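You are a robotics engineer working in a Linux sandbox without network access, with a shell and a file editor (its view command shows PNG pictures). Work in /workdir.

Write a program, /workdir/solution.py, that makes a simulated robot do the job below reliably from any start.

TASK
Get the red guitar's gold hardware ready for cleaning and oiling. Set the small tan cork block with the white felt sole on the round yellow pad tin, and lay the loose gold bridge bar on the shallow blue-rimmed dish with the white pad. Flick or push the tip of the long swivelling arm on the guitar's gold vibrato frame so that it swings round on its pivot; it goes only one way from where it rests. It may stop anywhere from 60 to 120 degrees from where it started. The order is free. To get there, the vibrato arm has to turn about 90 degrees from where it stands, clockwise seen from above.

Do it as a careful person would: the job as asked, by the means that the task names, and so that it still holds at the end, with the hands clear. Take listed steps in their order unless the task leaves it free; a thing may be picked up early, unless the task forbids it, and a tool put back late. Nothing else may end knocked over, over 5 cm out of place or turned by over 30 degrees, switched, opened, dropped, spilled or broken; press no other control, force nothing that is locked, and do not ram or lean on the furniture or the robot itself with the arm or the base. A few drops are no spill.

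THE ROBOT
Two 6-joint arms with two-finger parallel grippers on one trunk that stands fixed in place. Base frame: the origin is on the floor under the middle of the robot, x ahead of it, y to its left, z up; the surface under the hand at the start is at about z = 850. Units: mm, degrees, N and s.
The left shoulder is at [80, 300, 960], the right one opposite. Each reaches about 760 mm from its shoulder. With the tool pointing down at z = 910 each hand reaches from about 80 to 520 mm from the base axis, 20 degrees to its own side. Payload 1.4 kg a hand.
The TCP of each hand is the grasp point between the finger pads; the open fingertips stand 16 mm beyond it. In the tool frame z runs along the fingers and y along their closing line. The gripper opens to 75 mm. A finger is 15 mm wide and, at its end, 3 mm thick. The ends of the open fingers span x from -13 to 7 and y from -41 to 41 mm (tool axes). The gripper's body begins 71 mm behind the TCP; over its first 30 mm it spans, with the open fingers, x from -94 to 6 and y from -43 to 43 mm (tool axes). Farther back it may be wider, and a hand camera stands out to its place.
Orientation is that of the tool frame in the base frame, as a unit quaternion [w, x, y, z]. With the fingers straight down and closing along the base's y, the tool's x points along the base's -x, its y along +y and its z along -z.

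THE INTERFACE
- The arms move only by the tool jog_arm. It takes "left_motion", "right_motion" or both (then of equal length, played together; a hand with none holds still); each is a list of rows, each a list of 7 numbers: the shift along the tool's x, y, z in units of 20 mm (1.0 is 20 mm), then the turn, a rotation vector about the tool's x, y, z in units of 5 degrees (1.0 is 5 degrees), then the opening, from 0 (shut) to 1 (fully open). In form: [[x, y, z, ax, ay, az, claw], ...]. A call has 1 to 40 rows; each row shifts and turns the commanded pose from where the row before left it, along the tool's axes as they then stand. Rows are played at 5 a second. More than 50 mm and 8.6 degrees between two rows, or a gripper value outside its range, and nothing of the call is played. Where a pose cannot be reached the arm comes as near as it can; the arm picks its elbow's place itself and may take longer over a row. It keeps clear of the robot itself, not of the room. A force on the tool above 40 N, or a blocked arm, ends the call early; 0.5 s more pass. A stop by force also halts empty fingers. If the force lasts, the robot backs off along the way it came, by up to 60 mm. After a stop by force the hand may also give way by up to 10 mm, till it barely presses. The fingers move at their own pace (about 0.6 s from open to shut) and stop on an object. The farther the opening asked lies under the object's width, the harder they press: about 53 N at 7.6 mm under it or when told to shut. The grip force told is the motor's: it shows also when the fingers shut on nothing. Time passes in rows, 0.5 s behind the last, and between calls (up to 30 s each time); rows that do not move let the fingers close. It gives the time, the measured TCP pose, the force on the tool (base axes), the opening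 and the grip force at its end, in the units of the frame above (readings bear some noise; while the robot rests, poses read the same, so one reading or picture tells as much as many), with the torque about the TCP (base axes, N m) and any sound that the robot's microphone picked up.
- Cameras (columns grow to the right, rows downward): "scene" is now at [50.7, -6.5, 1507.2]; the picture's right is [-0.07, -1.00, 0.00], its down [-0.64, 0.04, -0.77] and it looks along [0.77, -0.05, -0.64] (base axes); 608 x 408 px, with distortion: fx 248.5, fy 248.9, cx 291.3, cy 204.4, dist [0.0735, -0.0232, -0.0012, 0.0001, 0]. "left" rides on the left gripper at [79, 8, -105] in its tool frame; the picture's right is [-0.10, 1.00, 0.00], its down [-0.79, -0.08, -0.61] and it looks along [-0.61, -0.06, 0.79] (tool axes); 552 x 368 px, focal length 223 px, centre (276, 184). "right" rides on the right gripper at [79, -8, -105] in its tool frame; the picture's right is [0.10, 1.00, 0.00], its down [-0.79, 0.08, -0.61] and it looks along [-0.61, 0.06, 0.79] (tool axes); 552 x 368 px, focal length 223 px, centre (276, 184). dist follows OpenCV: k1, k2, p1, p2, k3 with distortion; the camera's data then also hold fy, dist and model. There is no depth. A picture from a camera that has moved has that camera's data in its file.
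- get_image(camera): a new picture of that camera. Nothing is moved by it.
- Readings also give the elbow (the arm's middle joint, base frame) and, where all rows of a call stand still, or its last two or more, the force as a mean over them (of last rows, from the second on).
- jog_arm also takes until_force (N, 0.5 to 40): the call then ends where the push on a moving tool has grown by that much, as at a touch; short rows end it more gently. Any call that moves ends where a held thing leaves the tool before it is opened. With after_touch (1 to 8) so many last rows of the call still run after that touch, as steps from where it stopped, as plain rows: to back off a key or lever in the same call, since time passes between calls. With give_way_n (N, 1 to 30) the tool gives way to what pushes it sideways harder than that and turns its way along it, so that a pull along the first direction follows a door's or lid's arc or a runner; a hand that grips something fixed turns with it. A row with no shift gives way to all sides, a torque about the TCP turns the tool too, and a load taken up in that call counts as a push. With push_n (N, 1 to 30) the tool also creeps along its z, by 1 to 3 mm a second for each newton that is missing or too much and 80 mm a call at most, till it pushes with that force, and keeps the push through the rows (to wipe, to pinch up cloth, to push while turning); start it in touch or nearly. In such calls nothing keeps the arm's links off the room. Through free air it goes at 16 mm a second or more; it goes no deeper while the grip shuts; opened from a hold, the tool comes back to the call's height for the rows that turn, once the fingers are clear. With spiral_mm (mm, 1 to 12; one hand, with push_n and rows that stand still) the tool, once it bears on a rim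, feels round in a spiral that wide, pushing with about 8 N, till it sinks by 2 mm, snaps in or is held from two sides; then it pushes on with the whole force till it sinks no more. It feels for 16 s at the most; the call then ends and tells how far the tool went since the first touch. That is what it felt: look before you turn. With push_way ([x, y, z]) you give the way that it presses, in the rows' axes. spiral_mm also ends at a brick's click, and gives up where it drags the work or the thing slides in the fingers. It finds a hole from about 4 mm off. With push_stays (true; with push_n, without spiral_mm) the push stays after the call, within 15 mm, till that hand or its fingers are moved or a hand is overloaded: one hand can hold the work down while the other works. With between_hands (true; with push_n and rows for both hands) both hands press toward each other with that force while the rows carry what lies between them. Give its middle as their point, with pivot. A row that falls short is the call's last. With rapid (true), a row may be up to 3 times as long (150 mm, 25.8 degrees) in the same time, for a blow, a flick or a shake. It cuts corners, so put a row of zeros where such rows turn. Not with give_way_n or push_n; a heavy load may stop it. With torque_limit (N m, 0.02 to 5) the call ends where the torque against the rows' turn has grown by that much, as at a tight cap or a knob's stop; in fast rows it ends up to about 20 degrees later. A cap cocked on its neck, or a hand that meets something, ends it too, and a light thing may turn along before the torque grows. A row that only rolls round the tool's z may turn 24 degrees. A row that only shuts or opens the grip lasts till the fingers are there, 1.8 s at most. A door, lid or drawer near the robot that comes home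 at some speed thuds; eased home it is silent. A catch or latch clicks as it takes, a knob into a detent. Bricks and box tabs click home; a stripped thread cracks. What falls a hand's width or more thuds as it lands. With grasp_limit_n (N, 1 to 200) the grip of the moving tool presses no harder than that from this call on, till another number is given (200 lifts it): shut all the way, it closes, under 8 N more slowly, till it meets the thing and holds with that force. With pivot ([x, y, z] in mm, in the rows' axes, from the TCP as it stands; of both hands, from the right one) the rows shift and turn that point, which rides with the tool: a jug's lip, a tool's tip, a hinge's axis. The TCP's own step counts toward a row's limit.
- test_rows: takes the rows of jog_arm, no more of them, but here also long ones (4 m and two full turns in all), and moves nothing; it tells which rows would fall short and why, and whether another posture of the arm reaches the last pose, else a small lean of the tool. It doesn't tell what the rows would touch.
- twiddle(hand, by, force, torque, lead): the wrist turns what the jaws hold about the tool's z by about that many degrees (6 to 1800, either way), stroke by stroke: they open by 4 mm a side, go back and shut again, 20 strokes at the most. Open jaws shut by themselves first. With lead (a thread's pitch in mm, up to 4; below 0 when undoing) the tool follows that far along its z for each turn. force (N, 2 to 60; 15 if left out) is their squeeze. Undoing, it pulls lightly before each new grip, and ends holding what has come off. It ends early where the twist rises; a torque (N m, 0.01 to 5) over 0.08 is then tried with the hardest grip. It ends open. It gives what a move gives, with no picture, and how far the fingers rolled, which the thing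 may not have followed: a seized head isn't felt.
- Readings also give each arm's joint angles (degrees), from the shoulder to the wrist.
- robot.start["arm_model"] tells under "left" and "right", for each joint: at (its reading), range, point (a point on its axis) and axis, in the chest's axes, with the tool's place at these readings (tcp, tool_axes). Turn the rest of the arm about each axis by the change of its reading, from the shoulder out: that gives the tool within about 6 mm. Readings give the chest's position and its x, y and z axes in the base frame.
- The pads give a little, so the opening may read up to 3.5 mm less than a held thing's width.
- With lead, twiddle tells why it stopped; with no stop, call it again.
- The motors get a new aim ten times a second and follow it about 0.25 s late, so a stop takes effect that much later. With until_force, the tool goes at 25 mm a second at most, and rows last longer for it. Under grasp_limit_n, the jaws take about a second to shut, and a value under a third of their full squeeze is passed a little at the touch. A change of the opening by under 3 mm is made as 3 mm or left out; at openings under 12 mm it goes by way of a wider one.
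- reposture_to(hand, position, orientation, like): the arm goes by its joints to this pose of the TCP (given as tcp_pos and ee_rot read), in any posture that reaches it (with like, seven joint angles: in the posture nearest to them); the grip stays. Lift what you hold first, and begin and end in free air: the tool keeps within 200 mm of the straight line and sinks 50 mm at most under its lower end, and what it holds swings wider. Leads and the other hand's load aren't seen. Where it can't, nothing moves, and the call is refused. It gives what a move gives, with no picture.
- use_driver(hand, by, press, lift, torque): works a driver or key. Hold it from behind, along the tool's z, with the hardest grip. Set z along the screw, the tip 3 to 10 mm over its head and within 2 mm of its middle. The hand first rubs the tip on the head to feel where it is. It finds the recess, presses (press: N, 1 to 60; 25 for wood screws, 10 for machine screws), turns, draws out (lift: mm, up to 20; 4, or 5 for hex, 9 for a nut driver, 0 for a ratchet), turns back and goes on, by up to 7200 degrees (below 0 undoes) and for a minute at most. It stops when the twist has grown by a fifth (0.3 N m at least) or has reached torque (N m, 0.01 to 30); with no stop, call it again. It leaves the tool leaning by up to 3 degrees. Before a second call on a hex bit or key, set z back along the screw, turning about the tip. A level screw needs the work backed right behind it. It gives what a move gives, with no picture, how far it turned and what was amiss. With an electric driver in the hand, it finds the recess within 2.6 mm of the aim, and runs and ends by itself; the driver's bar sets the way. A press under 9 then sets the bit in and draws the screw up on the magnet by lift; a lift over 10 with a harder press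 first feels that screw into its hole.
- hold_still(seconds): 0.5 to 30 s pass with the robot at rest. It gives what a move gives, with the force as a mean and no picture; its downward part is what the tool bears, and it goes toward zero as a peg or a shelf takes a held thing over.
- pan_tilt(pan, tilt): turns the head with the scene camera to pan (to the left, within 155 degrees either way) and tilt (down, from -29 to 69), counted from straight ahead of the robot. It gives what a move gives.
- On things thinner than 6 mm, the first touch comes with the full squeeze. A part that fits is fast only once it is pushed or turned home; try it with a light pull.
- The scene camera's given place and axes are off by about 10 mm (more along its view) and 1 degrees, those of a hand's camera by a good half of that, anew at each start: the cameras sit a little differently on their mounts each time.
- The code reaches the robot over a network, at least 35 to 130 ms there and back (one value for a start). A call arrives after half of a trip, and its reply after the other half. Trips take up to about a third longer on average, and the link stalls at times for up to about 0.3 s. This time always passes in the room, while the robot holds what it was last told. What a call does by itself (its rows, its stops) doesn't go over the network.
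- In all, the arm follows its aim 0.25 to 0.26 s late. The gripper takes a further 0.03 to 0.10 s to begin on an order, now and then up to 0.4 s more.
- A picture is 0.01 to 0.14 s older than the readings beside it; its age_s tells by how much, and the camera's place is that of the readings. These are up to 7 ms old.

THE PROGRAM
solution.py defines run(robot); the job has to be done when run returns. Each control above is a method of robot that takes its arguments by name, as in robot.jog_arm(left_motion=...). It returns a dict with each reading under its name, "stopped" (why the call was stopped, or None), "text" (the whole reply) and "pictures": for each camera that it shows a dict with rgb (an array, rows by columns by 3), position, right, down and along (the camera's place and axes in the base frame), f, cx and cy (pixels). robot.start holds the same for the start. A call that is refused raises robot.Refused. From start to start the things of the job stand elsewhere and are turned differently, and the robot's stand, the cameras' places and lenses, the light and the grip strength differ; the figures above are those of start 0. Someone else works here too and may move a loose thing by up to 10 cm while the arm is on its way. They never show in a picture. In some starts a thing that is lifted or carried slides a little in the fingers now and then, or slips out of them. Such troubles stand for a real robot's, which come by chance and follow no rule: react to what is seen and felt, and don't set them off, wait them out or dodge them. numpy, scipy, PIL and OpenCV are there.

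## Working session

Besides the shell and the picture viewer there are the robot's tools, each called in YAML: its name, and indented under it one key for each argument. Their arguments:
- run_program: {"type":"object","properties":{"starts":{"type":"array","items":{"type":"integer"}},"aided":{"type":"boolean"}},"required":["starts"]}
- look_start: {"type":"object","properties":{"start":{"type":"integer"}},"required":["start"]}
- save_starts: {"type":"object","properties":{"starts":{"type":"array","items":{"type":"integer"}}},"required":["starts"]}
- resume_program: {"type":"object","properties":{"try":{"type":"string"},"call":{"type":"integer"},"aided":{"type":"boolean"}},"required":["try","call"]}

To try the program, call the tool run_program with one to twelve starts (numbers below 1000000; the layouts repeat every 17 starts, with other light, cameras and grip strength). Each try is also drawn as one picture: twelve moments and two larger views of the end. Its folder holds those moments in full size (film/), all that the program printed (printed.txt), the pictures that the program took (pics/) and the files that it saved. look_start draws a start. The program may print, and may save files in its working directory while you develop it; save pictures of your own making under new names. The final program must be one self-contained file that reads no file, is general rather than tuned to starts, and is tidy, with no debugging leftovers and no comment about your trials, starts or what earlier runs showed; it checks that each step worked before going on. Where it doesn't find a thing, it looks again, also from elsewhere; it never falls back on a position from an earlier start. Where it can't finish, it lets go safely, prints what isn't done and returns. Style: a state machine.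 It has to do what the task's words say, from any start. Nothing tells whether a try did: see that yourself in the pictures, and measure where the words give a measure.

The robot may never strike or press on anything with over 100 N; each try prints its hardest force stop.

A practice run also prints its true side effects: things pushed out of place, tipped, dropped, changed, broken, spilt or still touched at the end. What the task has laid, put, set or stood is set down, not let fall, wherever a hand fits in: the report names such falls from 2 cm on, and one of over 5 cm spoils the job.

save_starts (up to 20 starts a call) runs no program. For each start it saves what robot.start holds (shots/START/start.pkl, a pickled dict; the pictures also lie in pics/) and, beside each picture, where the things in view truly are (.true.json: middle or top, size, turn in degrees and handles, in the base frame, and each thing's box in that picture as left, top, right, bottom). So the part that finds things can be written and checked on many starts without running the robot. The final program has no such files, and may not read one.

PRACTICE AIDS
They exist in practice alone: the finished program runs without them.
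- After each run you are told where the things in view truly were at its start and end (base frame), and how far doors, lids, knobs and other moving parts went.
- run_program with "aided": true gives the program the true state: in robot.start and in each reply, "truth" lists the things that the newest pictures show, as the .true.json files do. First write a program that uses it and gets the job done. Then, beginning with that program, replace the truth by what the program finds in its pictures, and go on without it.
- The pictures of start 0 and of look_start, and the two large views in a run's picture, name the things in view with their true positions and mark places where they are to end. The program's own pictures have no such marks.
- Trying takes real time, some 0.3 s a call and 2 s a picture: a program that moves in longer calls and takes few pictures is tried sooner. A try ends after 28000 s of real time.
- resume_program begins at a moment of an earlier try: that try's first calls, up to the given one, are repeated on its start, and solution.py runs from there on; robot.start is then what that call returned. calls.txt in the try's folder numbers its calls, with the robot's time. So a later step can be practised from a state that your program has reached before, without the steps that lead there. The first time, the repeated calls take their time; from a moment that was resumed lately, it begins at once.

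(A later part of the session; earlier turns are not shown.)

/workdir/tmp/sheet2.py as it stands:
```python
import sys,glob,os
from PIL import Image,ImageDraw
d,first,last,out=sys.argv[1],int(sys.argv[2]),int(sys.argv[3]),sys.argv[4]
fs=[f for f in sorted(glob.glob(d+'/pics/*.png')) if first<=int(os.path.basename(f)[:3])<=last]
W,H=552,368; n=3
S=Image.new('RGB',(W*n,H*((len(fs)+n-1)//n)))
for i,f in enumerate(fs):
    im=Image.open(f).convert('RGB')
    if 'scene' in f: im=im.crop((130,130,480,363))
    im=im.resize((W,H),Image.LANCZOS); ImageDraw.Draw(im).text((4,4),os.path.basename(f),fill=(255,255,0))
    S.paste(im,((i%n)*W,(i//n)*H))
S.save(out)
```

run_program:
  starts: [34001,36332,38669,40999,43330,45661,47981,50318,52641,54963,57298,59619]

```text
start 34001: the program ran to its end; ended at 180 s after 128 calls; force stops 0; side effects: none; picture: runs/022_start34001/film.png
truly, at the start (base frame, mm): felt polishing block middle [421.0, -51.0, 864.0], turned -72.0 degrees; oil pad tin middle [501.0, -198.0, 856.0], turned 3.0 degrees; gold guitar bridge middle [508.0, 7.0, 857.0], turned -17.0 degrees; alcohol pad dish middle [447.0, 292.0, 856.0], turned 114.0 degrees; vibrato arm middle [813.0, 79.0, 942.0], turned to 0.0 degrees (shut 0.0, open 130.0); guitar pick middle [448.0, -350.0, 851.0], turned -90.0 degrees; gold control knob middle [598.0, 272.0, 857.0], turned -90.0 degrees; guitar pick middle [596.0, -221.0, 851.0], turned 40.0 degrees; gold control knob middle [620.0, 310.0, 857.0], turned -90.0 degrees; soldering block middle [620.0, -385.0, 859.0], turned -90.0 degrees; gold control knob middle [635.0, 380.0, 857.0], turned -90.0 degrees; gold control knob middle [400.0, 30.0, 857.0], turned -90.0 degrees; guitar pick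 middle [692.0, -279.0, 853.0], turned 110.0 degrees; felt oil dauber middle [610.0, 530.0, 877.0], turned -55.0 degrees; tone link middle [747.0, 248.0, 905.0]; guitar pick middle [750.0, -297.0, 853.0], turned -15.0 degrees
truly, at the end (base frame, mm): felt polishing block middle [498.0, -199.0, 875.0], turned -90.0 degrees; oil pad tin middle [501.0, -198.0, 856.0], turned 3.0 degrees; gold guitar bridge middle [443.0, 293.0, 868.0], turned 14.0 degrees; alcohol pad dish middle [447.0, 292.0, 856.0], turned 114.0 degrees; vibrato arm middle [823.0, 144.0, 942.0], turned to 82.8 degrees (shut 0.0, open 130.0); guitar pick middle [448.0, -350.0, 851.0], turned -90.0 degrees; soldering block middle [620.0, -385.0, 859.0], turned -90.0 degrees; felt oil dauber middle [610.0, 530.0, 877.0], turned -55.0 degrees; gold control knob middle [598.0, 272.0, 857.0], turned -90.0 degrees; gold control knob middle [635.0, 380.0, 857.0], turned -90.0 degrees; gold control knob middle [620.0, 310.0, 857.0], turned -90.0 degrees; guitar pick middle [596.0, -221.0, 851.0], turned 40.0 degrees; brass wool tip cleaner middle [650.0, -570.0, 863.0], turned -90.0 degrees; guitar pick middle [692.0, -279.0, 853.0], turned 110.0 degrees; gold control knob middle [400.0, 30.0, 857.0], turned -90.0 degrees; soldering iron middle [719.0, -470.0, 898.0], turned 180.0 degrees
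truly, parts that move: vibrato arm turns from 0 (shut) to 130 (open) degrees: 0 at the start, 0 to 82.8 on the way, 82.8 at the end; bridge tone pot shaft turns from 0 (shut) to 300 (open) degrees: 205 at the start, 205 to 205 on the way, 205 at the end; bridge volume pot shaft turns from 0 (shut) to 300 (open) degrees: 260 at the start, 260 to 260 on the way, 260 at the end; vibrato rocker turns from -2 (shut) to 12 (open) degrees: -0 at the start, -0.1 to 0.9 on the way, 0.2 at the end

start 36332: the program ran to its end; ended at 175 s after 131 calls; force stops 0; side effects: none; picture: runs/022_start36332/film.png
truly, at the start (base frame, mm): felt polishing block middle [467.0, 17.0, 864.0], turned 53.0 degrees; oil pad tin middle [507.0, -78.0, 856.0], turned 150.0 degrees; gold guitar bridge middle [528.0, 151.0, 857.0], turned -5.0 degrees; alcohol pad dish middle [411.0, 177.0, 856.0], turned 159.0 degrees; vibrato arm middle [813.0, 79.0, 942.0], turned to 0.0 degrees (shut 0.0, open 130.0); guitar pick middle [448.0, -350.0, 851.0], turned -90.0 degrees; gold control knob middle [598.0, 272.0, 857.0], turned -90.0 degrees; guitar pick middle [596.0, -221.0, 851.0], turned 40.0 degrees; gold control knob middle [620.0, 310.0, 857.0], turned -90.0 degrees; soldering block middle [620.0, -385.0, 859.0], turned -90.0 degrees; gold control knob middle [400.0, 30.0, 857.0], turned -90.0 degrees; guitar pick middle [692.0, -279.0, 853.0], turned 110.0 degrees; felt oil dauber middle [610.0, 530.0, 877.0], turned -55.0 degrees; tone link middle [747.0, 248.0, 905.0]; guitar pick middle [750.0, -297.0, 853.0], turned -15.0 degrees; neck tone pot middle [762.0, 277.0, 914.0], turned -118.0 degrees
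truly, at the end (base frame, mm): felt polishing block middle [506.0, -79.0, 875.0], turned 45.0 degrees; oil pad tin middle [507.0, -78.0, 856.0], turned 150.0 degrees; gold guitar bridge middle [408.0, 177.0, 868.0], turned 0.0 degrees; alcohol pad dish middle [411.0, 177.0, 856.0], turned 159.0 degrees; vibrato arm middle [822.0, 144.0, 942.0], turned to 81.5 degrees (shut 0.0, open 130.0); guitar pick middle [448.0, -350.0, 851.0], turned -90.0 degrees; soldering block middle [620.0, -385.0, 859.0], turned -90.0 degrees; felt oil dauber middle [610.0, 530.0, 877.0], turned -55.0 degrees; gold control knob middle [598.0, 272.0, 857.0], turned -90.0 degrees; gold control knob middle [635.0, 380.0, 857.0], turned -90.0 degrees; gold control knob middle [620.0, 310.0, 857.0], turned -90.0 degrees; guitar pick middle [596.0, -221.0, 851.0], turned 40.0 degrees; brass wool tip cleaner middle [650.0, -570.0, 863.0], turned -90.0 degrees; guitar pick middle [692.0, -279.0, 853.0], turned 110.0 degrees; gold control knob middle [400.0, 30.0, 857.0], turned -90.0 degrees; soldering iron middle [719.0, -470.0, 898.0], turned 180.0 degrees
truly, parts that move: vibrato arm turns from 0 (shut) to 130 (open) degrees: 0 at the start, 0 to 81.5 on the way, 81.5 at the end; bridge tone pot shaft turns from 0 (shut) to 300 (open) degrees: 205 at the start, 205 to 205 on the way, 205 at the end; bridge volume pot shaft turns from 0 (shut) to 300 (open) degrees: 260 at the start, 260 to 260 on the way, 260 at the end; vibrato rocker turns from -2 (shut) to 12 (open) degrees: -0 at the start, -0 to 0.8 on the way, 0.2 at the end

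start 38669: the program ran to its end; ended at 196 s after 137 calls; force stops 0; side effects: none; picture: runs/022_start38669/film.png
truly, at the start (base frame, mm): felt polishing block middle [510.0, -154.0, 864.0], turned 50.0 degrees; oil pad tin middle [427.0, -270.0, 856.0], turned -66.0 degrees; gold guitar bridge middle [537.0, 20.0, 857.0], turned 126.0 degrees; alcohol pad dish middle [457.0, 222.0, 856.0], turned -27.0 degrees; vibrato arm middle [813.0, 79.0, 942.0], turned to 0.0 degrees (shut 0.0, open 130.0); guitar pick middle [448.0, -350.0, 851.0], turned -90.0 degrees; gold control knob middle [598.0, 272.0, 857.0], turned -90.0 degrees; guitar pick middle [596.0, -221.0, 851.0], turned 40.0 degrees; gold control knob middle [620.0, 310.0, 857.0], turned -90.0 degrees; soldering block middle [620.0, -385.0, 859.0], turned -90.0 degrees; gold control knob middle [635.0, 380.0, 857.0], turned -90.0 degrees; gold control knob middle [400.0, 30.0, 857.0], turned -90.0 degrees; guitar pick middle [692.0, -279.0, 853.0], turned 110.0 degrees; felt oil dauber middle [610.0, 530.0, 877.0], turned -55.0 degrees; tone link middle [747.0, 248.0, 905.0]; guitar pick middle [750.0, -297.0, 853.0], turned -15.0 degrees
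truly, at the end (base frame, mm): felt polishing block middle [425.0, -270.0, 875.0], turned 30.0 degrees; oil pad tin middle [427.0, -270.0, 856.0], turned -66.0 degrees; gold guitar bridge middle [457.0, 224.0, 868.0], turned 150.0 degrees; alcohol pad dish middle [457.0, 222.0, 856.0], turned -27.0 degrees; vibrato arm middle [824.0, 145.0, 942.0], turned to 83.5 degrees (shut 0.0, open 130.0); guitar pick middle [448.0, -350.0, 851.0], turned -90.0 degrees; soldering block middle [620.0, -385.0, 859.0], turned -90.0 degrees; felt oil dauber middle [610.0, 530.0, 877.0], turned -55.0 degrees; gold control knob middle [598.0, 272.0, 857.0], turned -90.0 degrees; gold control knob middle [635.0, 380.0, 857.0], turned -90.0 degrees; gold control knob middle [620.0, 310.0, 857.0], turned -90.0 degrees; guitar pick middle [596.0, -221.0, 851.0], turned 40.0 degrees; brass wool tip cleaner middle [650.0, -570.0, 863.0], turned -90.0 degrees; guitar pick middle [692.0, -279.0, 853.0], turned 110.0 degrees; gold control knob middle [400.0, 30.0, 857.0], turned -90.0 degrees; soldering iron middle [719.0, -470.0, 898.0], turned 180.0 degrees
truly, parts that move: vibrato arm turns from 0 (shut) to 130 (open) degrees: 0 at the start, 0 to 83.5 on the way, 83.5 at the end; bridge tone pot shaft turns from 0 (shut) to 300 (open) degrees: 205 at the start, 205 to 205 on the way, 205 at the end; bridge volume pot shaft turns from 0 (shut) to 300 (open) degrees: 260 at the start, 260 to 260 on the way, 260 at the end; neck tone pot shaft turns from 0 (shut) to 300 (open) degrees: 95 at the start, 95 to 95 on the way, 95 at the end; vibrato rocker turns from -2 (shut) to 12 (open) degrees: -0 at the start, -0.2 to 0.4 on the way, 0.2 at the end

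start 40999: the program ran to its end; ended at 175 s after 125 calls; force stops 0; side effects: none; picture: runs/022_start40999/film.png
truly, at the start (base frame, mm): felt polishing block middle [462.0, -35.0, 864.0], turned 125.0 degrees; oil pad tin middle [533.0, -170.0, 856.0], turned -67.0 degrees; gold guitar bridge middle [467.0, 133.0, 857.0], turned -130.0 degrees; alcohol pad dish middle [443.0, 284.0, 856.0], turned -59.0 degrees; vibrato arm middle [813.0, 79.0, 942.0], turned to 0.0 degrees (shut 0.0, open 130.0); guitar pick middle [448.0, -350.0, 851.0], turned -90.0 degrees; gold control knob middle [598.0, 272.0, 857.0], turned -90.0 degrees; guitar pick middle [596.0, -221.0, 851.0], turned 40.0 degrees; gold control knob middle [620.0, 310.0, 857.0], turned -90.0 degrees; soldering block middle [620.0, -385.0, 859.0], turned -90.0 degrees; gold control knob middle [635.0, 380.0, 857.0], turned -90.0 degrees; gold control knob middle [400.0, 30.0, 857.0], turned -90.0 degrees; guitar pick middle [692.0, -279.0, 853.0], turned 110.0 degrees; felt oil dauber middle [610.0, 530.0, 877.0], turned -55.0 degrees; tone link middle [747.0, 248.0, 905.0]; guitar pick middle [750.0, -297.0, 853.0], turned -15.0 degrees
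truly, at the end (base frame, mm): felt polishing block middle [529.0, -171.0, 875.0], turned 105.0 degrees; oil pad tin middle [533.0, -170.0, 856.0], turned -67.0 degrees; gold guitar bridge middle [443.0, 283.0, 868.0], turned -105.0 degrees; alcohol pad dish middle [443.0, 284.0, 856.0], turned -59.0 degrees; vibrato arm middle [822.0, 144.0, 942.0], turned to 81.6 degrees (shut 0.0, open 130.0); guitar pick middle [448.0, -350.0, 851.0], turned -90.0 degrees; soldering block middle [620.0, -385.0, 859.0], turned -90.0 degrees; felt oil dauber middle [610.0, 530.0, 877.0], turned -55.0 degrees; gold control knob middle [598.0, 272.0, 857.0], turned -90.0 degrees; gold control knob middle [635.0, 380.0, 857.0], turned -90.0 degrees; gold control knob middle [620.0, 310.0, 857.0], turned -90.0 degrees; guitar pick middle [596.0, -221.0, 851.0], turned 40.0 degrees; brass wool tip cleaner middle [650.0, -570.0, 863.0], turned -90.0 degrees; guitar pick middle [692.0, -279.0, 853.0], turned 110.0 degrees; gold control knob middle [400.0, 30.0, 857.0], turned -90.0 degrees; soldering iron middle [719.0, -470.0, 898.0], turned 180.0 degrees
truly, parts that move: vibrato arm turns from 0 (shut) to 130 (open) degrees: 0 at the start, 0 to 81.6 on the way, 81.6 at the end; bridge tone pot shaft turns from 0 (shut) to 300 (open) degrees: 205 at the start, 205 to 205 on the way, 205 at the end; bridge volume pot shaft turns from 0 (shut) to 300 (open) degrees: 260 at the start, 260 to 260 on the way, 260 at the end; vibrato rocker turns from -2 (shut) to 12 (open) degrees: -0 at the start, -0.2 to 0.6 on the way, 0.2 at the end

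start 43330: the program ran to its end; ended at 199 s after 148 calls; force stops 0; side effects: none; picture: runs/022_start43330/film.png
truly, at the start (base frame, mm): felt polishing block middle [425.0, -29.0, 864.0], turned 17.0 degrees; oil pad tin middle [510.0, -151.0, 856.0], turned 39.0 degrees; gold guitar bridge middle [519.0, 146.0, 857.0], turned 154.0 degrees; alcohol pad dish middle [361.0, 236.0, 856.0], turned -13.0 degrees; vibrato arm middle [813.0, 79.0, 942.0], turned to 0.0 degrees (shut 0.0, open 130.0); guitar pick middle [448.0, -350.0, 851.0], turned -90.0 degrees; gold control knob middle [598.0, 272.0, 857.0], turned -90.0 degrees; guitar pick middle [596.0, -221.0, 851.0], turned 40.0 degrees; gold control knob middle [620.0, 310.0, 857.0], turned -90.0 degrees; soldering block middle [620.0, -385.0, 859.0], turned -90.0 degrees; gold control knob middle [635.0, 380.0, 857.0], turned -90.0 degrees; gold control knob middle [400.0, 30.0, 857.0], turned -90.0 degrees; guitar pick middle [692.0, -279.0, 853.0], turned 110.0 degrees; felt oil dauber middle [610.0, 530.0, 877.0], turned -55.0 degrees; guitar pick middle [750.0, -297.0, 853.0], turned -15.0 degrees; tone link middle [747.0, 248.0, 905.0]
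truly, at the end (base frame, mm): felt polishing block middle [505.0, -152.0, 875.0], turned 14.0 degrees; oil pad tin middle [510.0, -151.0, 856.0], turned 39.0 degrees; gold guitar bridge middle [364.0, 236.0, 868.0], turned 150.0 degrees; alcohol pad dish middle [363.0, 236.0, 856.0], turned -13.0 degrees; vibrato arm middle [823.0, 144.0, 942.0], turned to 82.2 degrees (shut 0.0, open 130.0); guitar pick middle [448.0, -350.0, 851.0], turned -90.0 degrees; felt oil dauber middle [610.0, 530.0, 877.0], turned -55.0 degrees; soldering block middle [620.0, -385.0, 859.0], turned -90.0 degrees; gold control knob middle [598.0, 272.0, 857.0], turned -90.0 degrees; gold control knob middle [635.0, 380.0, 857.0], turned -90.0 degrees; gold control knob middle [620.0, 310.0, 857.0], turned -90.0 degrees; guitar pick middle [596.0, -221.0, 851.0], turned 40.0 degrees; brass wool tip cleaner middle [650.0, -570.0, 863.0], turned -90.0 degrees; guitar pick middle [692.0, -279.0, 853.0], turned 110.0 degrees; gold control knob middle [400.0, 30.0, 857.0], turned -90.0 degrees; soldering iron middle [719.0, -470.0, 898.0], turned 180.0 degrees
truly, parts that move: vibrato arm turns from 0 (shut) to 130 (open) degrees: 0 at the start, 0 to 82.2 on the way, 82.2 at the end; bridge tone pot shaft turns from 0 (shut) to 300 (open) degrees: 205 at the start, 205 to 205 on the way, 205 at the end; bridge volume pot shaft turns from 0 (shut) to 300 (open) degrees: 260 at the start, 260 to 260 on the way, 260 at the end; vibrato rocker turns from -2 (shut) to 12 (open) degrees: -0 at the start, -0.2 to 0.5 on the way, 0.2 at the end; neck tone pot shaft turns from 0 (shut) to 300 (open) degrees: 95 at the start, 95 to 95 on the way, 95 at the end

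start 45661: the program ran to its end; ended at 186 s after 133 calls; force stops 0; side effects: none; picture: runs/022_start45661/film.png
truly, at the start (base frame, mm): felt polishing block middle [496.0, -88.0, 864.0], turned -9.0 degrees; oil pad tin middle [461.0, -291.0, 856.0], turned 159.0 degrees; gold guitar bridge middle [422.0, 109.0, 857.0], turned -39.0 degrees; alcohol pad dish middle [495.0, 333.0, 856.0], turned -110.0 degrees; vibrato arm middle [813.0, 79.0, 942.0], turned to 0.0 degrees (shut 0.0, open 130.0); guitar pick middle [448.0, -350.0, 851.0], turned -90.0 degrees; gold control knob middle [598.0, 272.0, 857.0], turned -90.0 degrees; guitar pick middle [596.0, -221.0, 851.0], turned 40.0 degrees; gold control knob middle [620.0, 310.0, 857.0], turned -90.0 degrees; soldering block middle [620.0, -385.0, 859.0], turned -90.0 degrees; gold control knob middle [400.0, 30.0, 857.0], turned -90.0 degrees; guitar pick middle [692.0, -279.0, 853.0], turned 110.0 degrees; felt oil dauber middle [610.0, 530.0, 877.0], turned -55.0 degrees; tone link middle [747.0, 248.0, 905.0]; guitar pick middle [750.0, -297.0, 853.0], turned -15.0 degrees; neck tone pot middle [762.0, 277.0, 914.0], turned -118.0 degrees
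truly, at the end (base frame, mm): felt polishing block middle [457.0, -289.0, 875.0], turned -30.0 degrees; oil pad tin middle [461.0, -291.0, 856.0], turned 159.0 degrees; gold guitar bridge middle [495.0, 336.0, 868.0], turned -31.0 degrees; alcohol pad dish middle [495.0, 333.0, 856.0], turned -110.0 degrees; vibrato arm middle [823.0, 144.0, 942.0], turned to 82.5 degrees (shut 0.0, open 130.0); guitar pick middle [448.0, -350.0, 851.0], turned -90.0 degrees; soldering block middle [620.0, -385.0, 859.0], turned -90.0 degrees; felt oil dauber middle [610.0, 530.0, 877.0], turned -55.0 degrees; gold control knob middle [598.0, 272.0, 857.0], turned -90.0 degrees; gold control knob middle [635.0, 380.0, 857.0], turned -90.0 degrees; gold control knob middle [620.0, 310.0, 857.0], turned -90.0 degrees; guitar pick middle [596.0, -221.0, 851.0], turned 40.0 degrees; brass wool tip cleaner middle [650.0, -570.0, 863.0], turned -90.0 degrees; guitar pick middle [692.0, -279.0, 853.0], turned 110.0 degrees; gold control knob middle [400.0, 30.0, 857.0], turned -90.0 degrees; soldering iron middle [719.0, -470.0, 898.0], turned 180.0 degrees
truly, parts that move: vibrato arm turns from 0 (shut) to 130 (open) degrees: 0 at the start, 0 to 82.5 on the way, 82.5 at the end; bridge tone pot shaft turns from 0 (shut) to 300 (open) degrees: 205 at the start, 205 to 205 on the way, 205 at the end; bridge volume pot shaft turns from 0 (shut) to 300 (open) degrees: 260 at the start, 260 to 260 on the way, 260 at the end; vibrato rocker turns from -2 (shut) to 12 (open) degrees: -0 at the start, -0.3 to 0.5 on the way, 0.2 at the end

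start 47981: the program ran to its end; ended at 240 s after 175 calls; force stops 0; side effects: none; picture: runs/022_start47981/film.png
truly, at the start (base frame, mm): felt polishing block middle [410.0, -169.0, 864.0], turned -109.0 degrees; oil pad tin middle [526.0, -173.0, 856.0], turned 56.0 degrees; gold guitar bridge middle [541.0, -16.0, 857.0], turned -121.0 degrees; alcohol pad dish middle [443.0, 230.0, 856.0], turned -61.0 degrees; vibrato arm middle [813.0, -21.0, 942.0], turned to 0.0 degrees (shut 0.0, open 130.0); guitar pick middle [448.0, -450.0, 851.0], turned -90.0 degrees; guitar pick middle [596.0, -321.0, 851.0], turned 40.0 degrees; gold control knob middle [400.0, -70.0, 857.0], turned -90.0 degrees; gold control knob middle [598.0, 172.0, 857.0], turned -90.0 degrees; gold control knob middle [635.0, 280.0, 857.0], turned -90.0 degrees; gold control knob middle [620.0, 210.0, 857.0], turned -90.0 degrees; soldering block middle [620.0, -485.0, 859.0], turned -90.0 degrees; guitar pick middle [692.0, -379.0, 853.0], turned 110.0 degrees; tone link middle [747.0, 148.0, 905.0]; neck tone pot middle [762.0, 177.0, 914.0], turned -118.0 degrees; meter key middle [742.0, 508.0, 875.0], slid to -0.0 (shut 0.0, open 2.0)
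truly, at the end (base frame, mm): felt polishing block middle [527.0, -172.0, 875.0], turned -148.0 degrees; oil pad tin middle [526.0, -173.0, 856.0], turned 56.0 degrees; gold guitar bridge middle [443.0, 231.0, 868.0], turned -76.0 degrees; alcohol pad dish middle [443.0, 230.0, 856.0], turned -61.0 degrees; vibrato arm middle [822.0, 44.0, 942.0], turned to 81.6 degrees (shut 0.0, open 130.0); guitar pick middle [448.0, -450.0, 851.0], turned -90.0 degrees; felt oil dauber middle [610.0, 430.0, 877.0], turned -55.0 degrees; guitar pick middle [596.0, -321.0, 851.0], turned 40.0 degrees; soldering block middle [620.0, -485.0, 859.0], turned -90.0 degrees; gold control knob middle [635.0, 280.0, 857.0], turned -90.0 degrees; gold control knob middle [400.0, -70.0, 857.0], turned -90.0 degrees; gold control knob middle [620.0, 210.0, 857.0], turned -90.0 degrees; guitar pick middle [692.0, -379.0, 853.0], turned 110.0 degrees; gold control knob middle [598.0, 172.0, 857.0], turned -90.0 degrees; brass wool tip cleaner middle [650.0, -670.0, 863.0], turned -90.0 degrees; guitar pick middle [750.0, -397.0, 853.0], turned -15.0 degrees
truly, parts that move: vibrato arm turns from 0 (shut) to 130 (open) degrees: 0 at the start, 0 to 81.6 on the way, 81.6 at the end; meter key slides from 0 (shut) to 2 (open) mm: -0 at the start, -0 to -0 on the way, -0 at the end; neck tone pot shaft turns from 0 (shut) to 300 (open) degrees: 95 at the start, 95 to 95 on the way, 95 at the end; bridge tone pot shaft turns from 0 (shut) to 300 (open) degrees: 205 at the start, 205 to 205 on the way, 205 at the end; vibrato rocker turns from -2 (shut) to 12 (open) degrees: -0 at the start, -0.2 to 0.4 on the way, 0.2 at the end; bridge volume pot shaft turns from 0 (shut) to 300 (open) degrees: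 260 at the start, 260 to 260 on the way, 260 at the end

start 50318: the program ran to its end; ended at 280 s after 186 calls; force stops 0; side effects: none; picture: runs/022_start50318/film.png
truly, at the start (base frame, mm): felt polishing block middle [540.0, 106.0, 864.0], turned 92.0 degrees; oil pad tin middle [458.0, -89.0, 856.0], turned -154.0 degrees; gold guitar bridge middle [432.0, 303.0, 857.0], turned -131.0 degrees; alcohol pad dish middle [445.0, 413.0, 856.0], turned 144.0 degrees; vibrato arm middle [813.0, 179.0, 942.0], turned to 0.0 degrees (shut 0.0, open 130.0); guitar pick middle [448.0, -250.0, 851.0], turned -90.0 degrees; gold control knob middle [400.0, 130.0, 857.0], turned -90.0 degrees; soldering block middle [620.0, -285.0, 859.0], turned -90.0 degrees; guitar pick middle [596.0, -121.0, 851.0], turned 40.0 degrees; brass wool tip cleaner middle [650.0, -470.0, 863.0], turned -90.0 degrees; guitar pick middle [692.0, -179.0, 853.0], turned 110.0 degrees; soldering iron middle [719.0, -370.0, 898.0], turned 180.0 degrees; tone link middle [747.0, 348.0, 905.0]; iron stand middle [745.0, -370.0, 878.0], turned -90.0 degrees; copper earth claw middle [595.0, -605.0, 854.0], turned -65.0 degrees; guitar pick middle [750.0, -197.0, 853.0], turned -15.0 degrees
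truly, at the end (base frame, mm): felt polishing block middle [454.0, -87.0, 875.0], turned 119.0 degrees; oil pad tin middle [458.0, -89.0, 856.0], turned -154.0 degrees; gold guitar bridge middle [442.0, 412.0, 867.0], turned -120.0 degrees; alcohol pad dish middle [445.0, 413.0, 856.0], turned 144.0 degrees; vibrato arm middle [824.0, 245.0, 942.0], turned to 84.3 degrees (shut 0.0, open 130.0); guitar pick middle [448.0, -250.0, 851.0], turned -90.0 degrees; gold control knob middle [598.0, 372.0, 857.0], turned -90.0 degrees; gold control knob middle [400.0, 130.0, 857.0], turned -90.0 degrees; gold control knob middle [620.0, 410.0, 857.0], turned -90.0 degrees; gold control knob middle [635.0, 480.0, 857.0], turned -90.0 degrees; soldering block middle [620.0, -285.0, 859.0], turned -90.0 degrees; brass wool tip cleaner middle [650.0, -470.0, 863.0], turned -90.0 degrees; copper earth claw middle [595.0, -605.0, 854.0], turned -65.0 degrees; felt oil dauber middle [610.0, 630.0, 877.0], turned -55.0 degrees; copper earth claw middle [655.0, -600.0, 854.0], turned 70.0 degrees; copper earth claw middle [625.0, -660.0, 854.0], turned -140.0 degrees
truly, parts that move: vibrato arm turns from 0 (shut) to 130 (open) degrees: 0 at the start, 0 to 84.3 on the way, 84.3 at the end; vibrato rocker turns from -2 (shut) to 12 (open) degrees: -0 at the start, -0 to 0.6 on the way, 0.2 at the end; neck tone pot shaft turns from 0 (shut) to 300 (open) degrees: 95 at the start, 95 to 95 on the way, 95 at the end; bridge volume pot shaft turns from 0 (shut) to 300 (open) degrees: 260 at the start, 260 to 260 on the way, 260 at the end; bridge tone pot shaft turns from 0 (shut) to 300 (open) degrees: 205 at the start, 205 to 205 on the way, 205 at the end
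Not done: the bridge bar is not on the dish.

start 52641: the program ran to its end; ended at 180 s after 126 calls; force stops 0; side effects: none; picture: runs/022_start52641/film.png
truly, at the start (base frame, mm): felt polishing block middle [534.0, 19.0, 864.0], turned 166.0 degrees; oil pad tin middle [393.0, -129.0, 856.0], turned -163.0 degrees; gold guitar bridge middle [480.0, 315.0, 857.0], turned 89.0 degrees; alcohol pad dish middle [401.0, 241.0, 856.0], turned 145.0 degrees; vibrato arm middle [813.0, 179.0, 942.0], turned to 0.0 degrees (shut 0.0, open 130.0); guitar pick middle [448.0, -250.0, 851.0], turned -90.0 degrees; gold control knob middle [400.0, 130.0, 857.0], turned -90.0 degrees; soldering block middle [620.0, -285.0, 859.0], turned -90.0 degrees; guitar pick middle [596.0, -121.0, 851.0], turned 40.0 degrees; gold control knob middle [635.0, 480.0, 857.0], turned -90.0 degrees; guitar pick middle [692.0, -179.0, 853.0], turned 110.0 degrees; soldering iron middle [719.0, -370.0, 898.0], turned 180.0 degrees; tone link middle [747.0, 348.0, 905.0]; iron stand middle [745.0, -370.0, 878.0], turned -90.0 degrees; copper earth claw middle [595.0, -605.0, 854.0], turned -65.0 degrees; guitar pick middle [750.0, -197.0, 853.0], turned -15.0 degrees
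truly, at the end (base frame, mm): felt polishing block middle [390.0, -131.0, 875.0], turned 134.0 degrees; oil pad tin middle [393.0, -129.0, 856.0], turned -163.0 degrees; gold guitar bridge middle [404.0, 239.0, 868.0], turned 75.0 degrees; alcohol pad dish middle [401.0, 241.0, 856.0], turned 145.0 degrees; vibrato arm middle [824.0, 245.0, 942.0], turned to 83.8 degrees (shut 0.0, open 130.0); guitar pick middle [448.0, -250.0, 851.0], turned -90.0 degrees; gold control knob middle [598.0, 372.0, 857.0], turned -90.0 degrees; gold control knob middle [620.0, 410.0, 857.0], turned -90.0 degrees; gold control knob middle [400.0, 130.0, 857.0], turned -90.0 degrees; gold control knob middle [635.0, 480.0, 857.0], turned -90.0 degrees; soldering block middle [620.0, -285.0, 859.0], turned -90.0 degrees; brass wool tip cleaner middle [650.0, -470.0, 863.0], turned -90.0 degrees; copper earth claw middle [595.0, -605.0, 854.0], turned -65.0 degrees; felt oil dauber middle [610.0, 630.0, 877.0], turned -55.0 degrees; copper earth claw middle [655.0, -600.0, 854.0], turned 70.0 degrees; copper earth claw middle [625.0, -660.0, 854.0], turned -140.0 degrees
truly, parts that move: vibrato arm turns from 0 (shut) to 130 (open) degrees: 0 at the start, 0 to 83.8 on the way, 83.8 at the end; vibrato rocker turns from -2 (shut) to 12 (open) degrees: -0 at the start, -0.2 to 0.6 on the way, 0.2 at the end; bridge tone pot shaft turns from 0 (shut) to 300 (open) degrees: 205 at the start, 205 to 205 on the way, 205 at the end; bridge volume pot shaft turns from 0 (shut) to 300 (open) degrees: 260 at the start, 260 to 260 on the way, 260 at the end

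start 54963: the program ran to its end; ended at 209 s after 147 calls; force stops 0; side effects: none; picture: runs/022_start54963/film.png
truly, at the start (base frame, mm): felt polishing block middle [454.0, -133.0, 864.0], turned 45.0 degrees; oil pad tin middle [531.0, -282.0, 856.0], turned 25.0 degrees; gold guitar bridge middle [463.0, -35.0, 857.0], turned -37.0 degrees; alcohol pad dish middle [453.0, 232.0, 856.0], turned -94.0 degrees; vibrato arm middle [813.0, -21.0, 942.0], turned to 0.0 degrees (shut 0.0, open 130.0); guitar pick middle [448.0, -450.0, 851.0], turned -90.0 degrees; guitar pick middle [596.0, -321.0, 851.0], turned 40.0 degrees; gold control knob middle [400.0, -70.0, 857.0], turned -90.0 degrees; gold control knob middle [598.0, 172.0, 857.0], turned -90.0 degrees; gold control knob middle [635.0, 280.0, 857.0], turned -90.0 degrees; gold control knob middle [620.0, 210.0, 857.0], turned -90.0 degrees; felt oil dauber middle [610.0, 430.0, 877.0], turned -55.0 degrees; soldering block middle [620.0, -485.0, 859.0], turned -90.0 degrees; guitar pick middle [692.0, -379.0, 853.0], turned 110.0 degrees; guitar pick middle [750.0, -397.0, 853.0], turned -15.0 degrees; tone link middle [747.0, 148.0, 905.0]
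truly, at the end (base frame, mm): felt polishing block middle [531.0, -283.0, 875.0], turned 16.0 degrees; oil pad tin middle [531.0, -282.0, 856.0], turned 25.0 degrees; gold guitar bridge middle [454.0, 232.0, 868.0], turned 0.0 degrees; alcohol pad dish middle [453.0, 232.0, 856.0], turned -94.0 degrees; vibrato arm middle [823.0, 44.0, 942.0], turned to 82.5 degrees (shut 0.0, open 130.0); guitar pick middle [448.0, -450.0, 851.0], turned -90.0 degrees; felt oil dauber middle [610.0, 430.0, 877.0], turned -55.0 degrees; guitar pick middle [596.0, -321.0, 851.0], turned 40.0 degrees; soldering block middle [620.0, -485.0, 859.0], turned -90.0 degrees; gold control knob middle [635.0, 280.0, 857.0], turned -90.0 degrees; gold control knob middle [400.0, -70.0, 857.0], turned -90.0 degrees; gold control knob middle [620.0, 210.0, 857.0], turned -90.0 degrees; guitar pick middle [692.0, -379.0, 853.0], turned 110.0 degrees; gold control knob middle [598.0, 172.0, 857.0], turned -90.0 degrees; brass wool tip cleaner middle [650.0, -670.0, 863.0], turned -90.0 degrees; guitar pick middle [750.0, -397.0, 853.0], turned -15.0 degrees
truly, parts that move: vibrato arm turns from 0 (shut) to 130 (open) degrees: 0 at the start, 0 to 82.5 on the way, 82.5 at the end; meter key slides from 0 (shut) to 2 (open) mm: -0 at the start, -0 to -0 on the way, -0 at the end; neck tone pot shaft turns from 0 (shut) to 300 (open) degrees: 95 at the start, 95 to 95 on the way, 95 at the end; bridge tone pot shaft turns from 0 (shut) to 300 (open) degrees: 205 at the start, 205 to 205 on the way, 205 at the end; vibrato rocker turns from -2 (shut) to 12 (open) degrees: -0 at the start, -0.2 to 0.4 on the way, 0.2 at the end; bridge volume pot shaft turns from 0 (shut) to 300 (open) degrees: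 260 at the start, 260 to 260 on the way, 260 at the end

start 57298: the program ran to its end; ended at 167 s after 124 calls; force stops 0; side effects: none; picture: runs/022_start57298/film.png
truly, at the start (base frame, mm): felt polishing block middle [555.0, -63.0, 864.0], turned 56.0 degrees; oil pad tin middle [388.0, -67.0, 856.0], turned -96.0 degrees; gold guitar bridge middle [416.0, 175.0, 857.0], turned -178.0 degrees; alcohol pad dish middle [438.0, 312.0, 856.0], turned 82.0 degrees; vibrato arm middle [813.0, 179.0, 942.0], turned to 0.0 degrees (shut 0.0, open 130.0); guitar pick middle [448.0, -250.0, 851.0], turned -90.0 degrees; gold control knob middle [400.0, 130.0, 857.0], turned -90.0 degrees; soldering block middle [620.0, -285.0, 859.0], turned -90.0 degrees; guitar pick middle [596.0, -121.0, 851.0], turned 40.0 degrees; brass wool tip cleaner middle [650.0, -470.0, 863.0], turned -90.0 degrees; guitar pick middle [692.0, -179.0, 853.0], turned 110.0 degrees; soldering iron middle [719.0, -370.0, 898.0], turned 180.0 degrees; tone link middle [747.0, 348.0, 905.0]; iron stand middle [745.0, -370.0, 878.0], turned -90.0 degrees; copper earth claw middle [595.0, -605.0, 854.0], turned -65.0 degrees; guitar pick middle [750.0, -197.0, 853.0], turned -15.0 degrees
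truly, at the end (base frame, mm): felt polishing block middle [387.0, -64.0, 875.0], turned 59.0 degrees; oil pad tin middle [388.0, -67.0, 856.0], turned -96.0 degrees; gold guitar bridge middle [436.0, 315.0, 868.0], turned -150.0 degrees; alcohol pad dish middle [435.0, 317.0, 856.0], turned 82.0 degrees; vibrato arm middle [825.0, 246.0, 942.0], turned to 85.1 degrees (shut 0.0, open 130.0); guitar pick middle [448.0, -250.0, 851.0], turned -90.0 degrees; gold control knob middle [598.0, 372.0, 857.0], turned -90.0 degrees; gold control knob middle [620.0, 410.0, 857.0], turned -90.0 degrees; gold control knob middle [400.0, 130.0, 857.0], turned -90.0 degrees; gold control knob middle [635.0, 480.0, 857.0], turned -90.0 degrees; soldering block middle [620.0, -285.0, 859.0], turned -90.0 degrees; brass wool tip cleaner middle [650.0, -470.0, 863.0], turned -90.0 degrees; copper earth claw middle [595.0, -605.0, 854.0], turned -65.0 degrees; felt oil dauber middle [610.0, 630.0, 877.0], turned -55.0 degrees; copper earth claw middle [655.0, -600.0, 854.0], turned 70.0 degrees; copper earth claw middle [625.0, -660.0, 854.0], turned -140.0 degrees
truly, parts that move: vibrato arm turns from 0 (shut) to 130 (open) degrees: 0 at the start, 0 to 85.1 on the way, 85.1 at the end; vibrato rocker turns from -2 (shut) to 12 (open) degrees: -0 at the start, -0.3 to 0.3 on the way, 0.2 at the end; bridge volume pot shaft turns from 0 (shut) to 300 (open) degrees: 260 at the start, 260 to 260 on the way, 260 at the end; bridge tone pot shaft turns from 0 (shut) to 300 (open) degrees: 205 at the start, 205 to 205 on the way, 205 at the end

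start 59619: the program ran to its end; ended at 224 s after 160 calls; force stops 0; side effects: none; picture: runs/022_start59619/film.png
truly, at the start (base frame, mm): felt polishing block middle [494.0, -92.0, 864.0], turned 25.0 degrees; oil pad tin middle [479.0, -271.0, 856.0], turned -111.0 degrees; gold guitar bridge middle [462.0, -25.0, 857.0], turned 20.0 degrees; alcohol pad dish middle [476.0, 188.0, 856.0], turned -147.0 degrees; vibrato arm middle [813.0, -21.0, 942.0], turned to 0.0 degrees (shut 0.0, open 130.0); guitar pick middle [448.0, -450.0, 851.0], turned -90.0 degrees; guitar pick middle [596.0, -321.0, 851.0], turned 40.0 degrees; gold control knob middle [400.0, -70.0, 857.0], turned -90.0 degrees; gold control knob middle [598.0, 172.0, 857.0], turned -90.0 degrees; gold control knob middle [635.0, 280.0, 857.0], turned -90.0 degrees; gold control knob middle [620.0, 210.0, 857.0], turned -90.0 degrees; soldering block middle [620.0, -485.0, 859.0], turned -90.0 degrees; guitar pick middle [692.0, -379.0, 853.0], turned 110.0 degrees; guitar pick middle [750.0, -397.0, 853.0], turned -15.0 degrees; tone link middle [747.0, 148.0, 905.0]; neck tone pot middle [762.0, 177.0, 914.0], turned -118.0 degrees
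truly, at the end (base frame, mm): felt polishing block middle [475.0, -270.0, 875.0], turned 0.0 degrees; oil pad tin middle [479.0, -271.0, 856.0], turned -111.0 degrees; gold guitar bridge middle [473.0, 191.0, 868.0], turned 45.0 degrees; alcohol pad dish middle [474.0, 190.0, 856.0], turned -147.0 degrees; vibrato arm middle [822.0, 44.0, 942.0], turned to 81.5 degrees (shut 0.0, open 130.0); guitar pick middle [448.0, -450.0, 851.0], turned -90.0 degrees; felt oil dauber middle [610.0, 430.0, 877.0], turned -55.0 degrees; guitar pick middle [596.0, -321.0, 851.0], turned 40.0 degrees; soldering block middle [620.0, -485.0, 859.0], turned -90.0 degrees; gold control knob middle [635.0, 280.0, 857.0], turned -90.0 degrees; gold control knob middle [400.0, -70.0, 857.0], turned -90.0 degrees; gold control knob middle [620.0, 210.0, 857.0], turned -90.0 degrees; gold control knob middle [598.0, 172.0, 857.0], turned -90.0 degrees; guitar pick middle [692.0, -379.0, 853.0], turned 110.0 degrees; brass wool tip cleaner middle [650.0, -670.0, 863.0], turned -90.0 degrees; gauss meter middle [774.0, 515.0, 863.0], turned -78.0 degrees
truly, parts that move: vibrato arm turns from 0 (shut) to 130 (open) degrees: 0 at the start, 0 to 81.5 on the way, 81.5 at the end; meter key slides from 0 (shut) to 2 (open) mm: -0 at the start, -0 to -0 on the way, -0 at the end; neck tone pot shaft turns from 0 (shut) to 300 (open) degrees: 95 at the start, 95 to 95 on the way, 95 at the end; bridge tone pot shaft turns from 0 (shut) to 300 (open) degrees: 205 at the start, 205 to 205 on the way, 205 at the end; vibrato rocker turns from -2 (shut) to 12 (open) degrees: -0 at the start, -0.1 to 0.6 on the way, 0.2 at the end; bridge volume pot shaft turns from 0 (shut) to 300 (open) degrees: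 260 at the start, 260 to 260 on the way, 260 at the end
```

```bash
cd /workdir
cd runs; for d in 022_*; do echo "== $d: $(ls $d/pics | grep png | tail -n +19 | sed 's/[0-9]*_//; s/.png//; s/left/L/; s/right/R/; s/scene/S/' | tr -d '\n')"; done; for s in 022_start50318 022_start47981 022_start59619; do echo $s; ls $s/pics | grep png | tail -n +19 | sed 's/.png//' | tr '\n' ' '; echo; done
```

```text
== 022_start34001: SLLLLSLLLSRRRS
== 022_start36332: SLLLLSLLLSRRRS
== 022_start38669: SLLLLSLLLSRRRS
== 022_start40999: SLLLLSLLLSRRRS
== 022_start43330: SLLLLSLLLSLLLSRRRS
== 022_start45661: SLLLLSLLLSRRRS
== 022_start47981: SRRRRSLLLLSRRSLLLSRRRS
== 022_start50318: SLLLLSLSLLSLLLLLSLLLSLSRSLSLSLSLSLS
== 022_start52641: SLLLLSLLLSLLLS
== 022_start54963: SRRRRSLLLLSLLLSRRRS
== 022_start57298: SLLLLSLLLSRRRSS
== 022_start59619: SRRRRSRRRRSLLLLSLLLSRRRS
022_start50318
045_scene 048_left 050_left 103_left 105_left 108_scene 110_left 114_scene 116_left 118_left 129_scene 131_left 133_left 135_left 137_left 143_left 154_scene 156_left 159_left 167_left 176_scene 178_left 181_scene 183_right 186_scene 188_left 191_scene 193_left 197_scene 199_left 202_scene 204_left 207_scene 209_left 212_scene 
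022_start47981
045_scene 048_right 050_right 094_right 096_right 100_scene 102_left 105_left 128_left 130_left 134_scene 136_right 140_right 160_scene 162_left 164_left 171_left 180_scene 182_right 184_right 193_right 204_scene 
022_start59619
045_scene 048_right 050_right 060_right 062_right 066_scene 068_right 071_right 108_right 110_right 114_scene 116_left 118_left 138_left 140_left 143_scene 145_left 147_left 154_left 165_scene 167_right 170_right 177_right 186_scene 
```

```bash
cd /workdir/runs; sed -i 's/n=3/n=int(sys.argv[5]) if len(sys.argv)>5 else 3/; s/W,H=552,368;/W,H=(552,368) if len(sys.argv)<6 else (414,276);/' ../tmp/sheet2.py; python3 ../tmp/sheet2.py 022_start50318 108 188 ../tmp/s1.png 4
```

```text
(no output)
```

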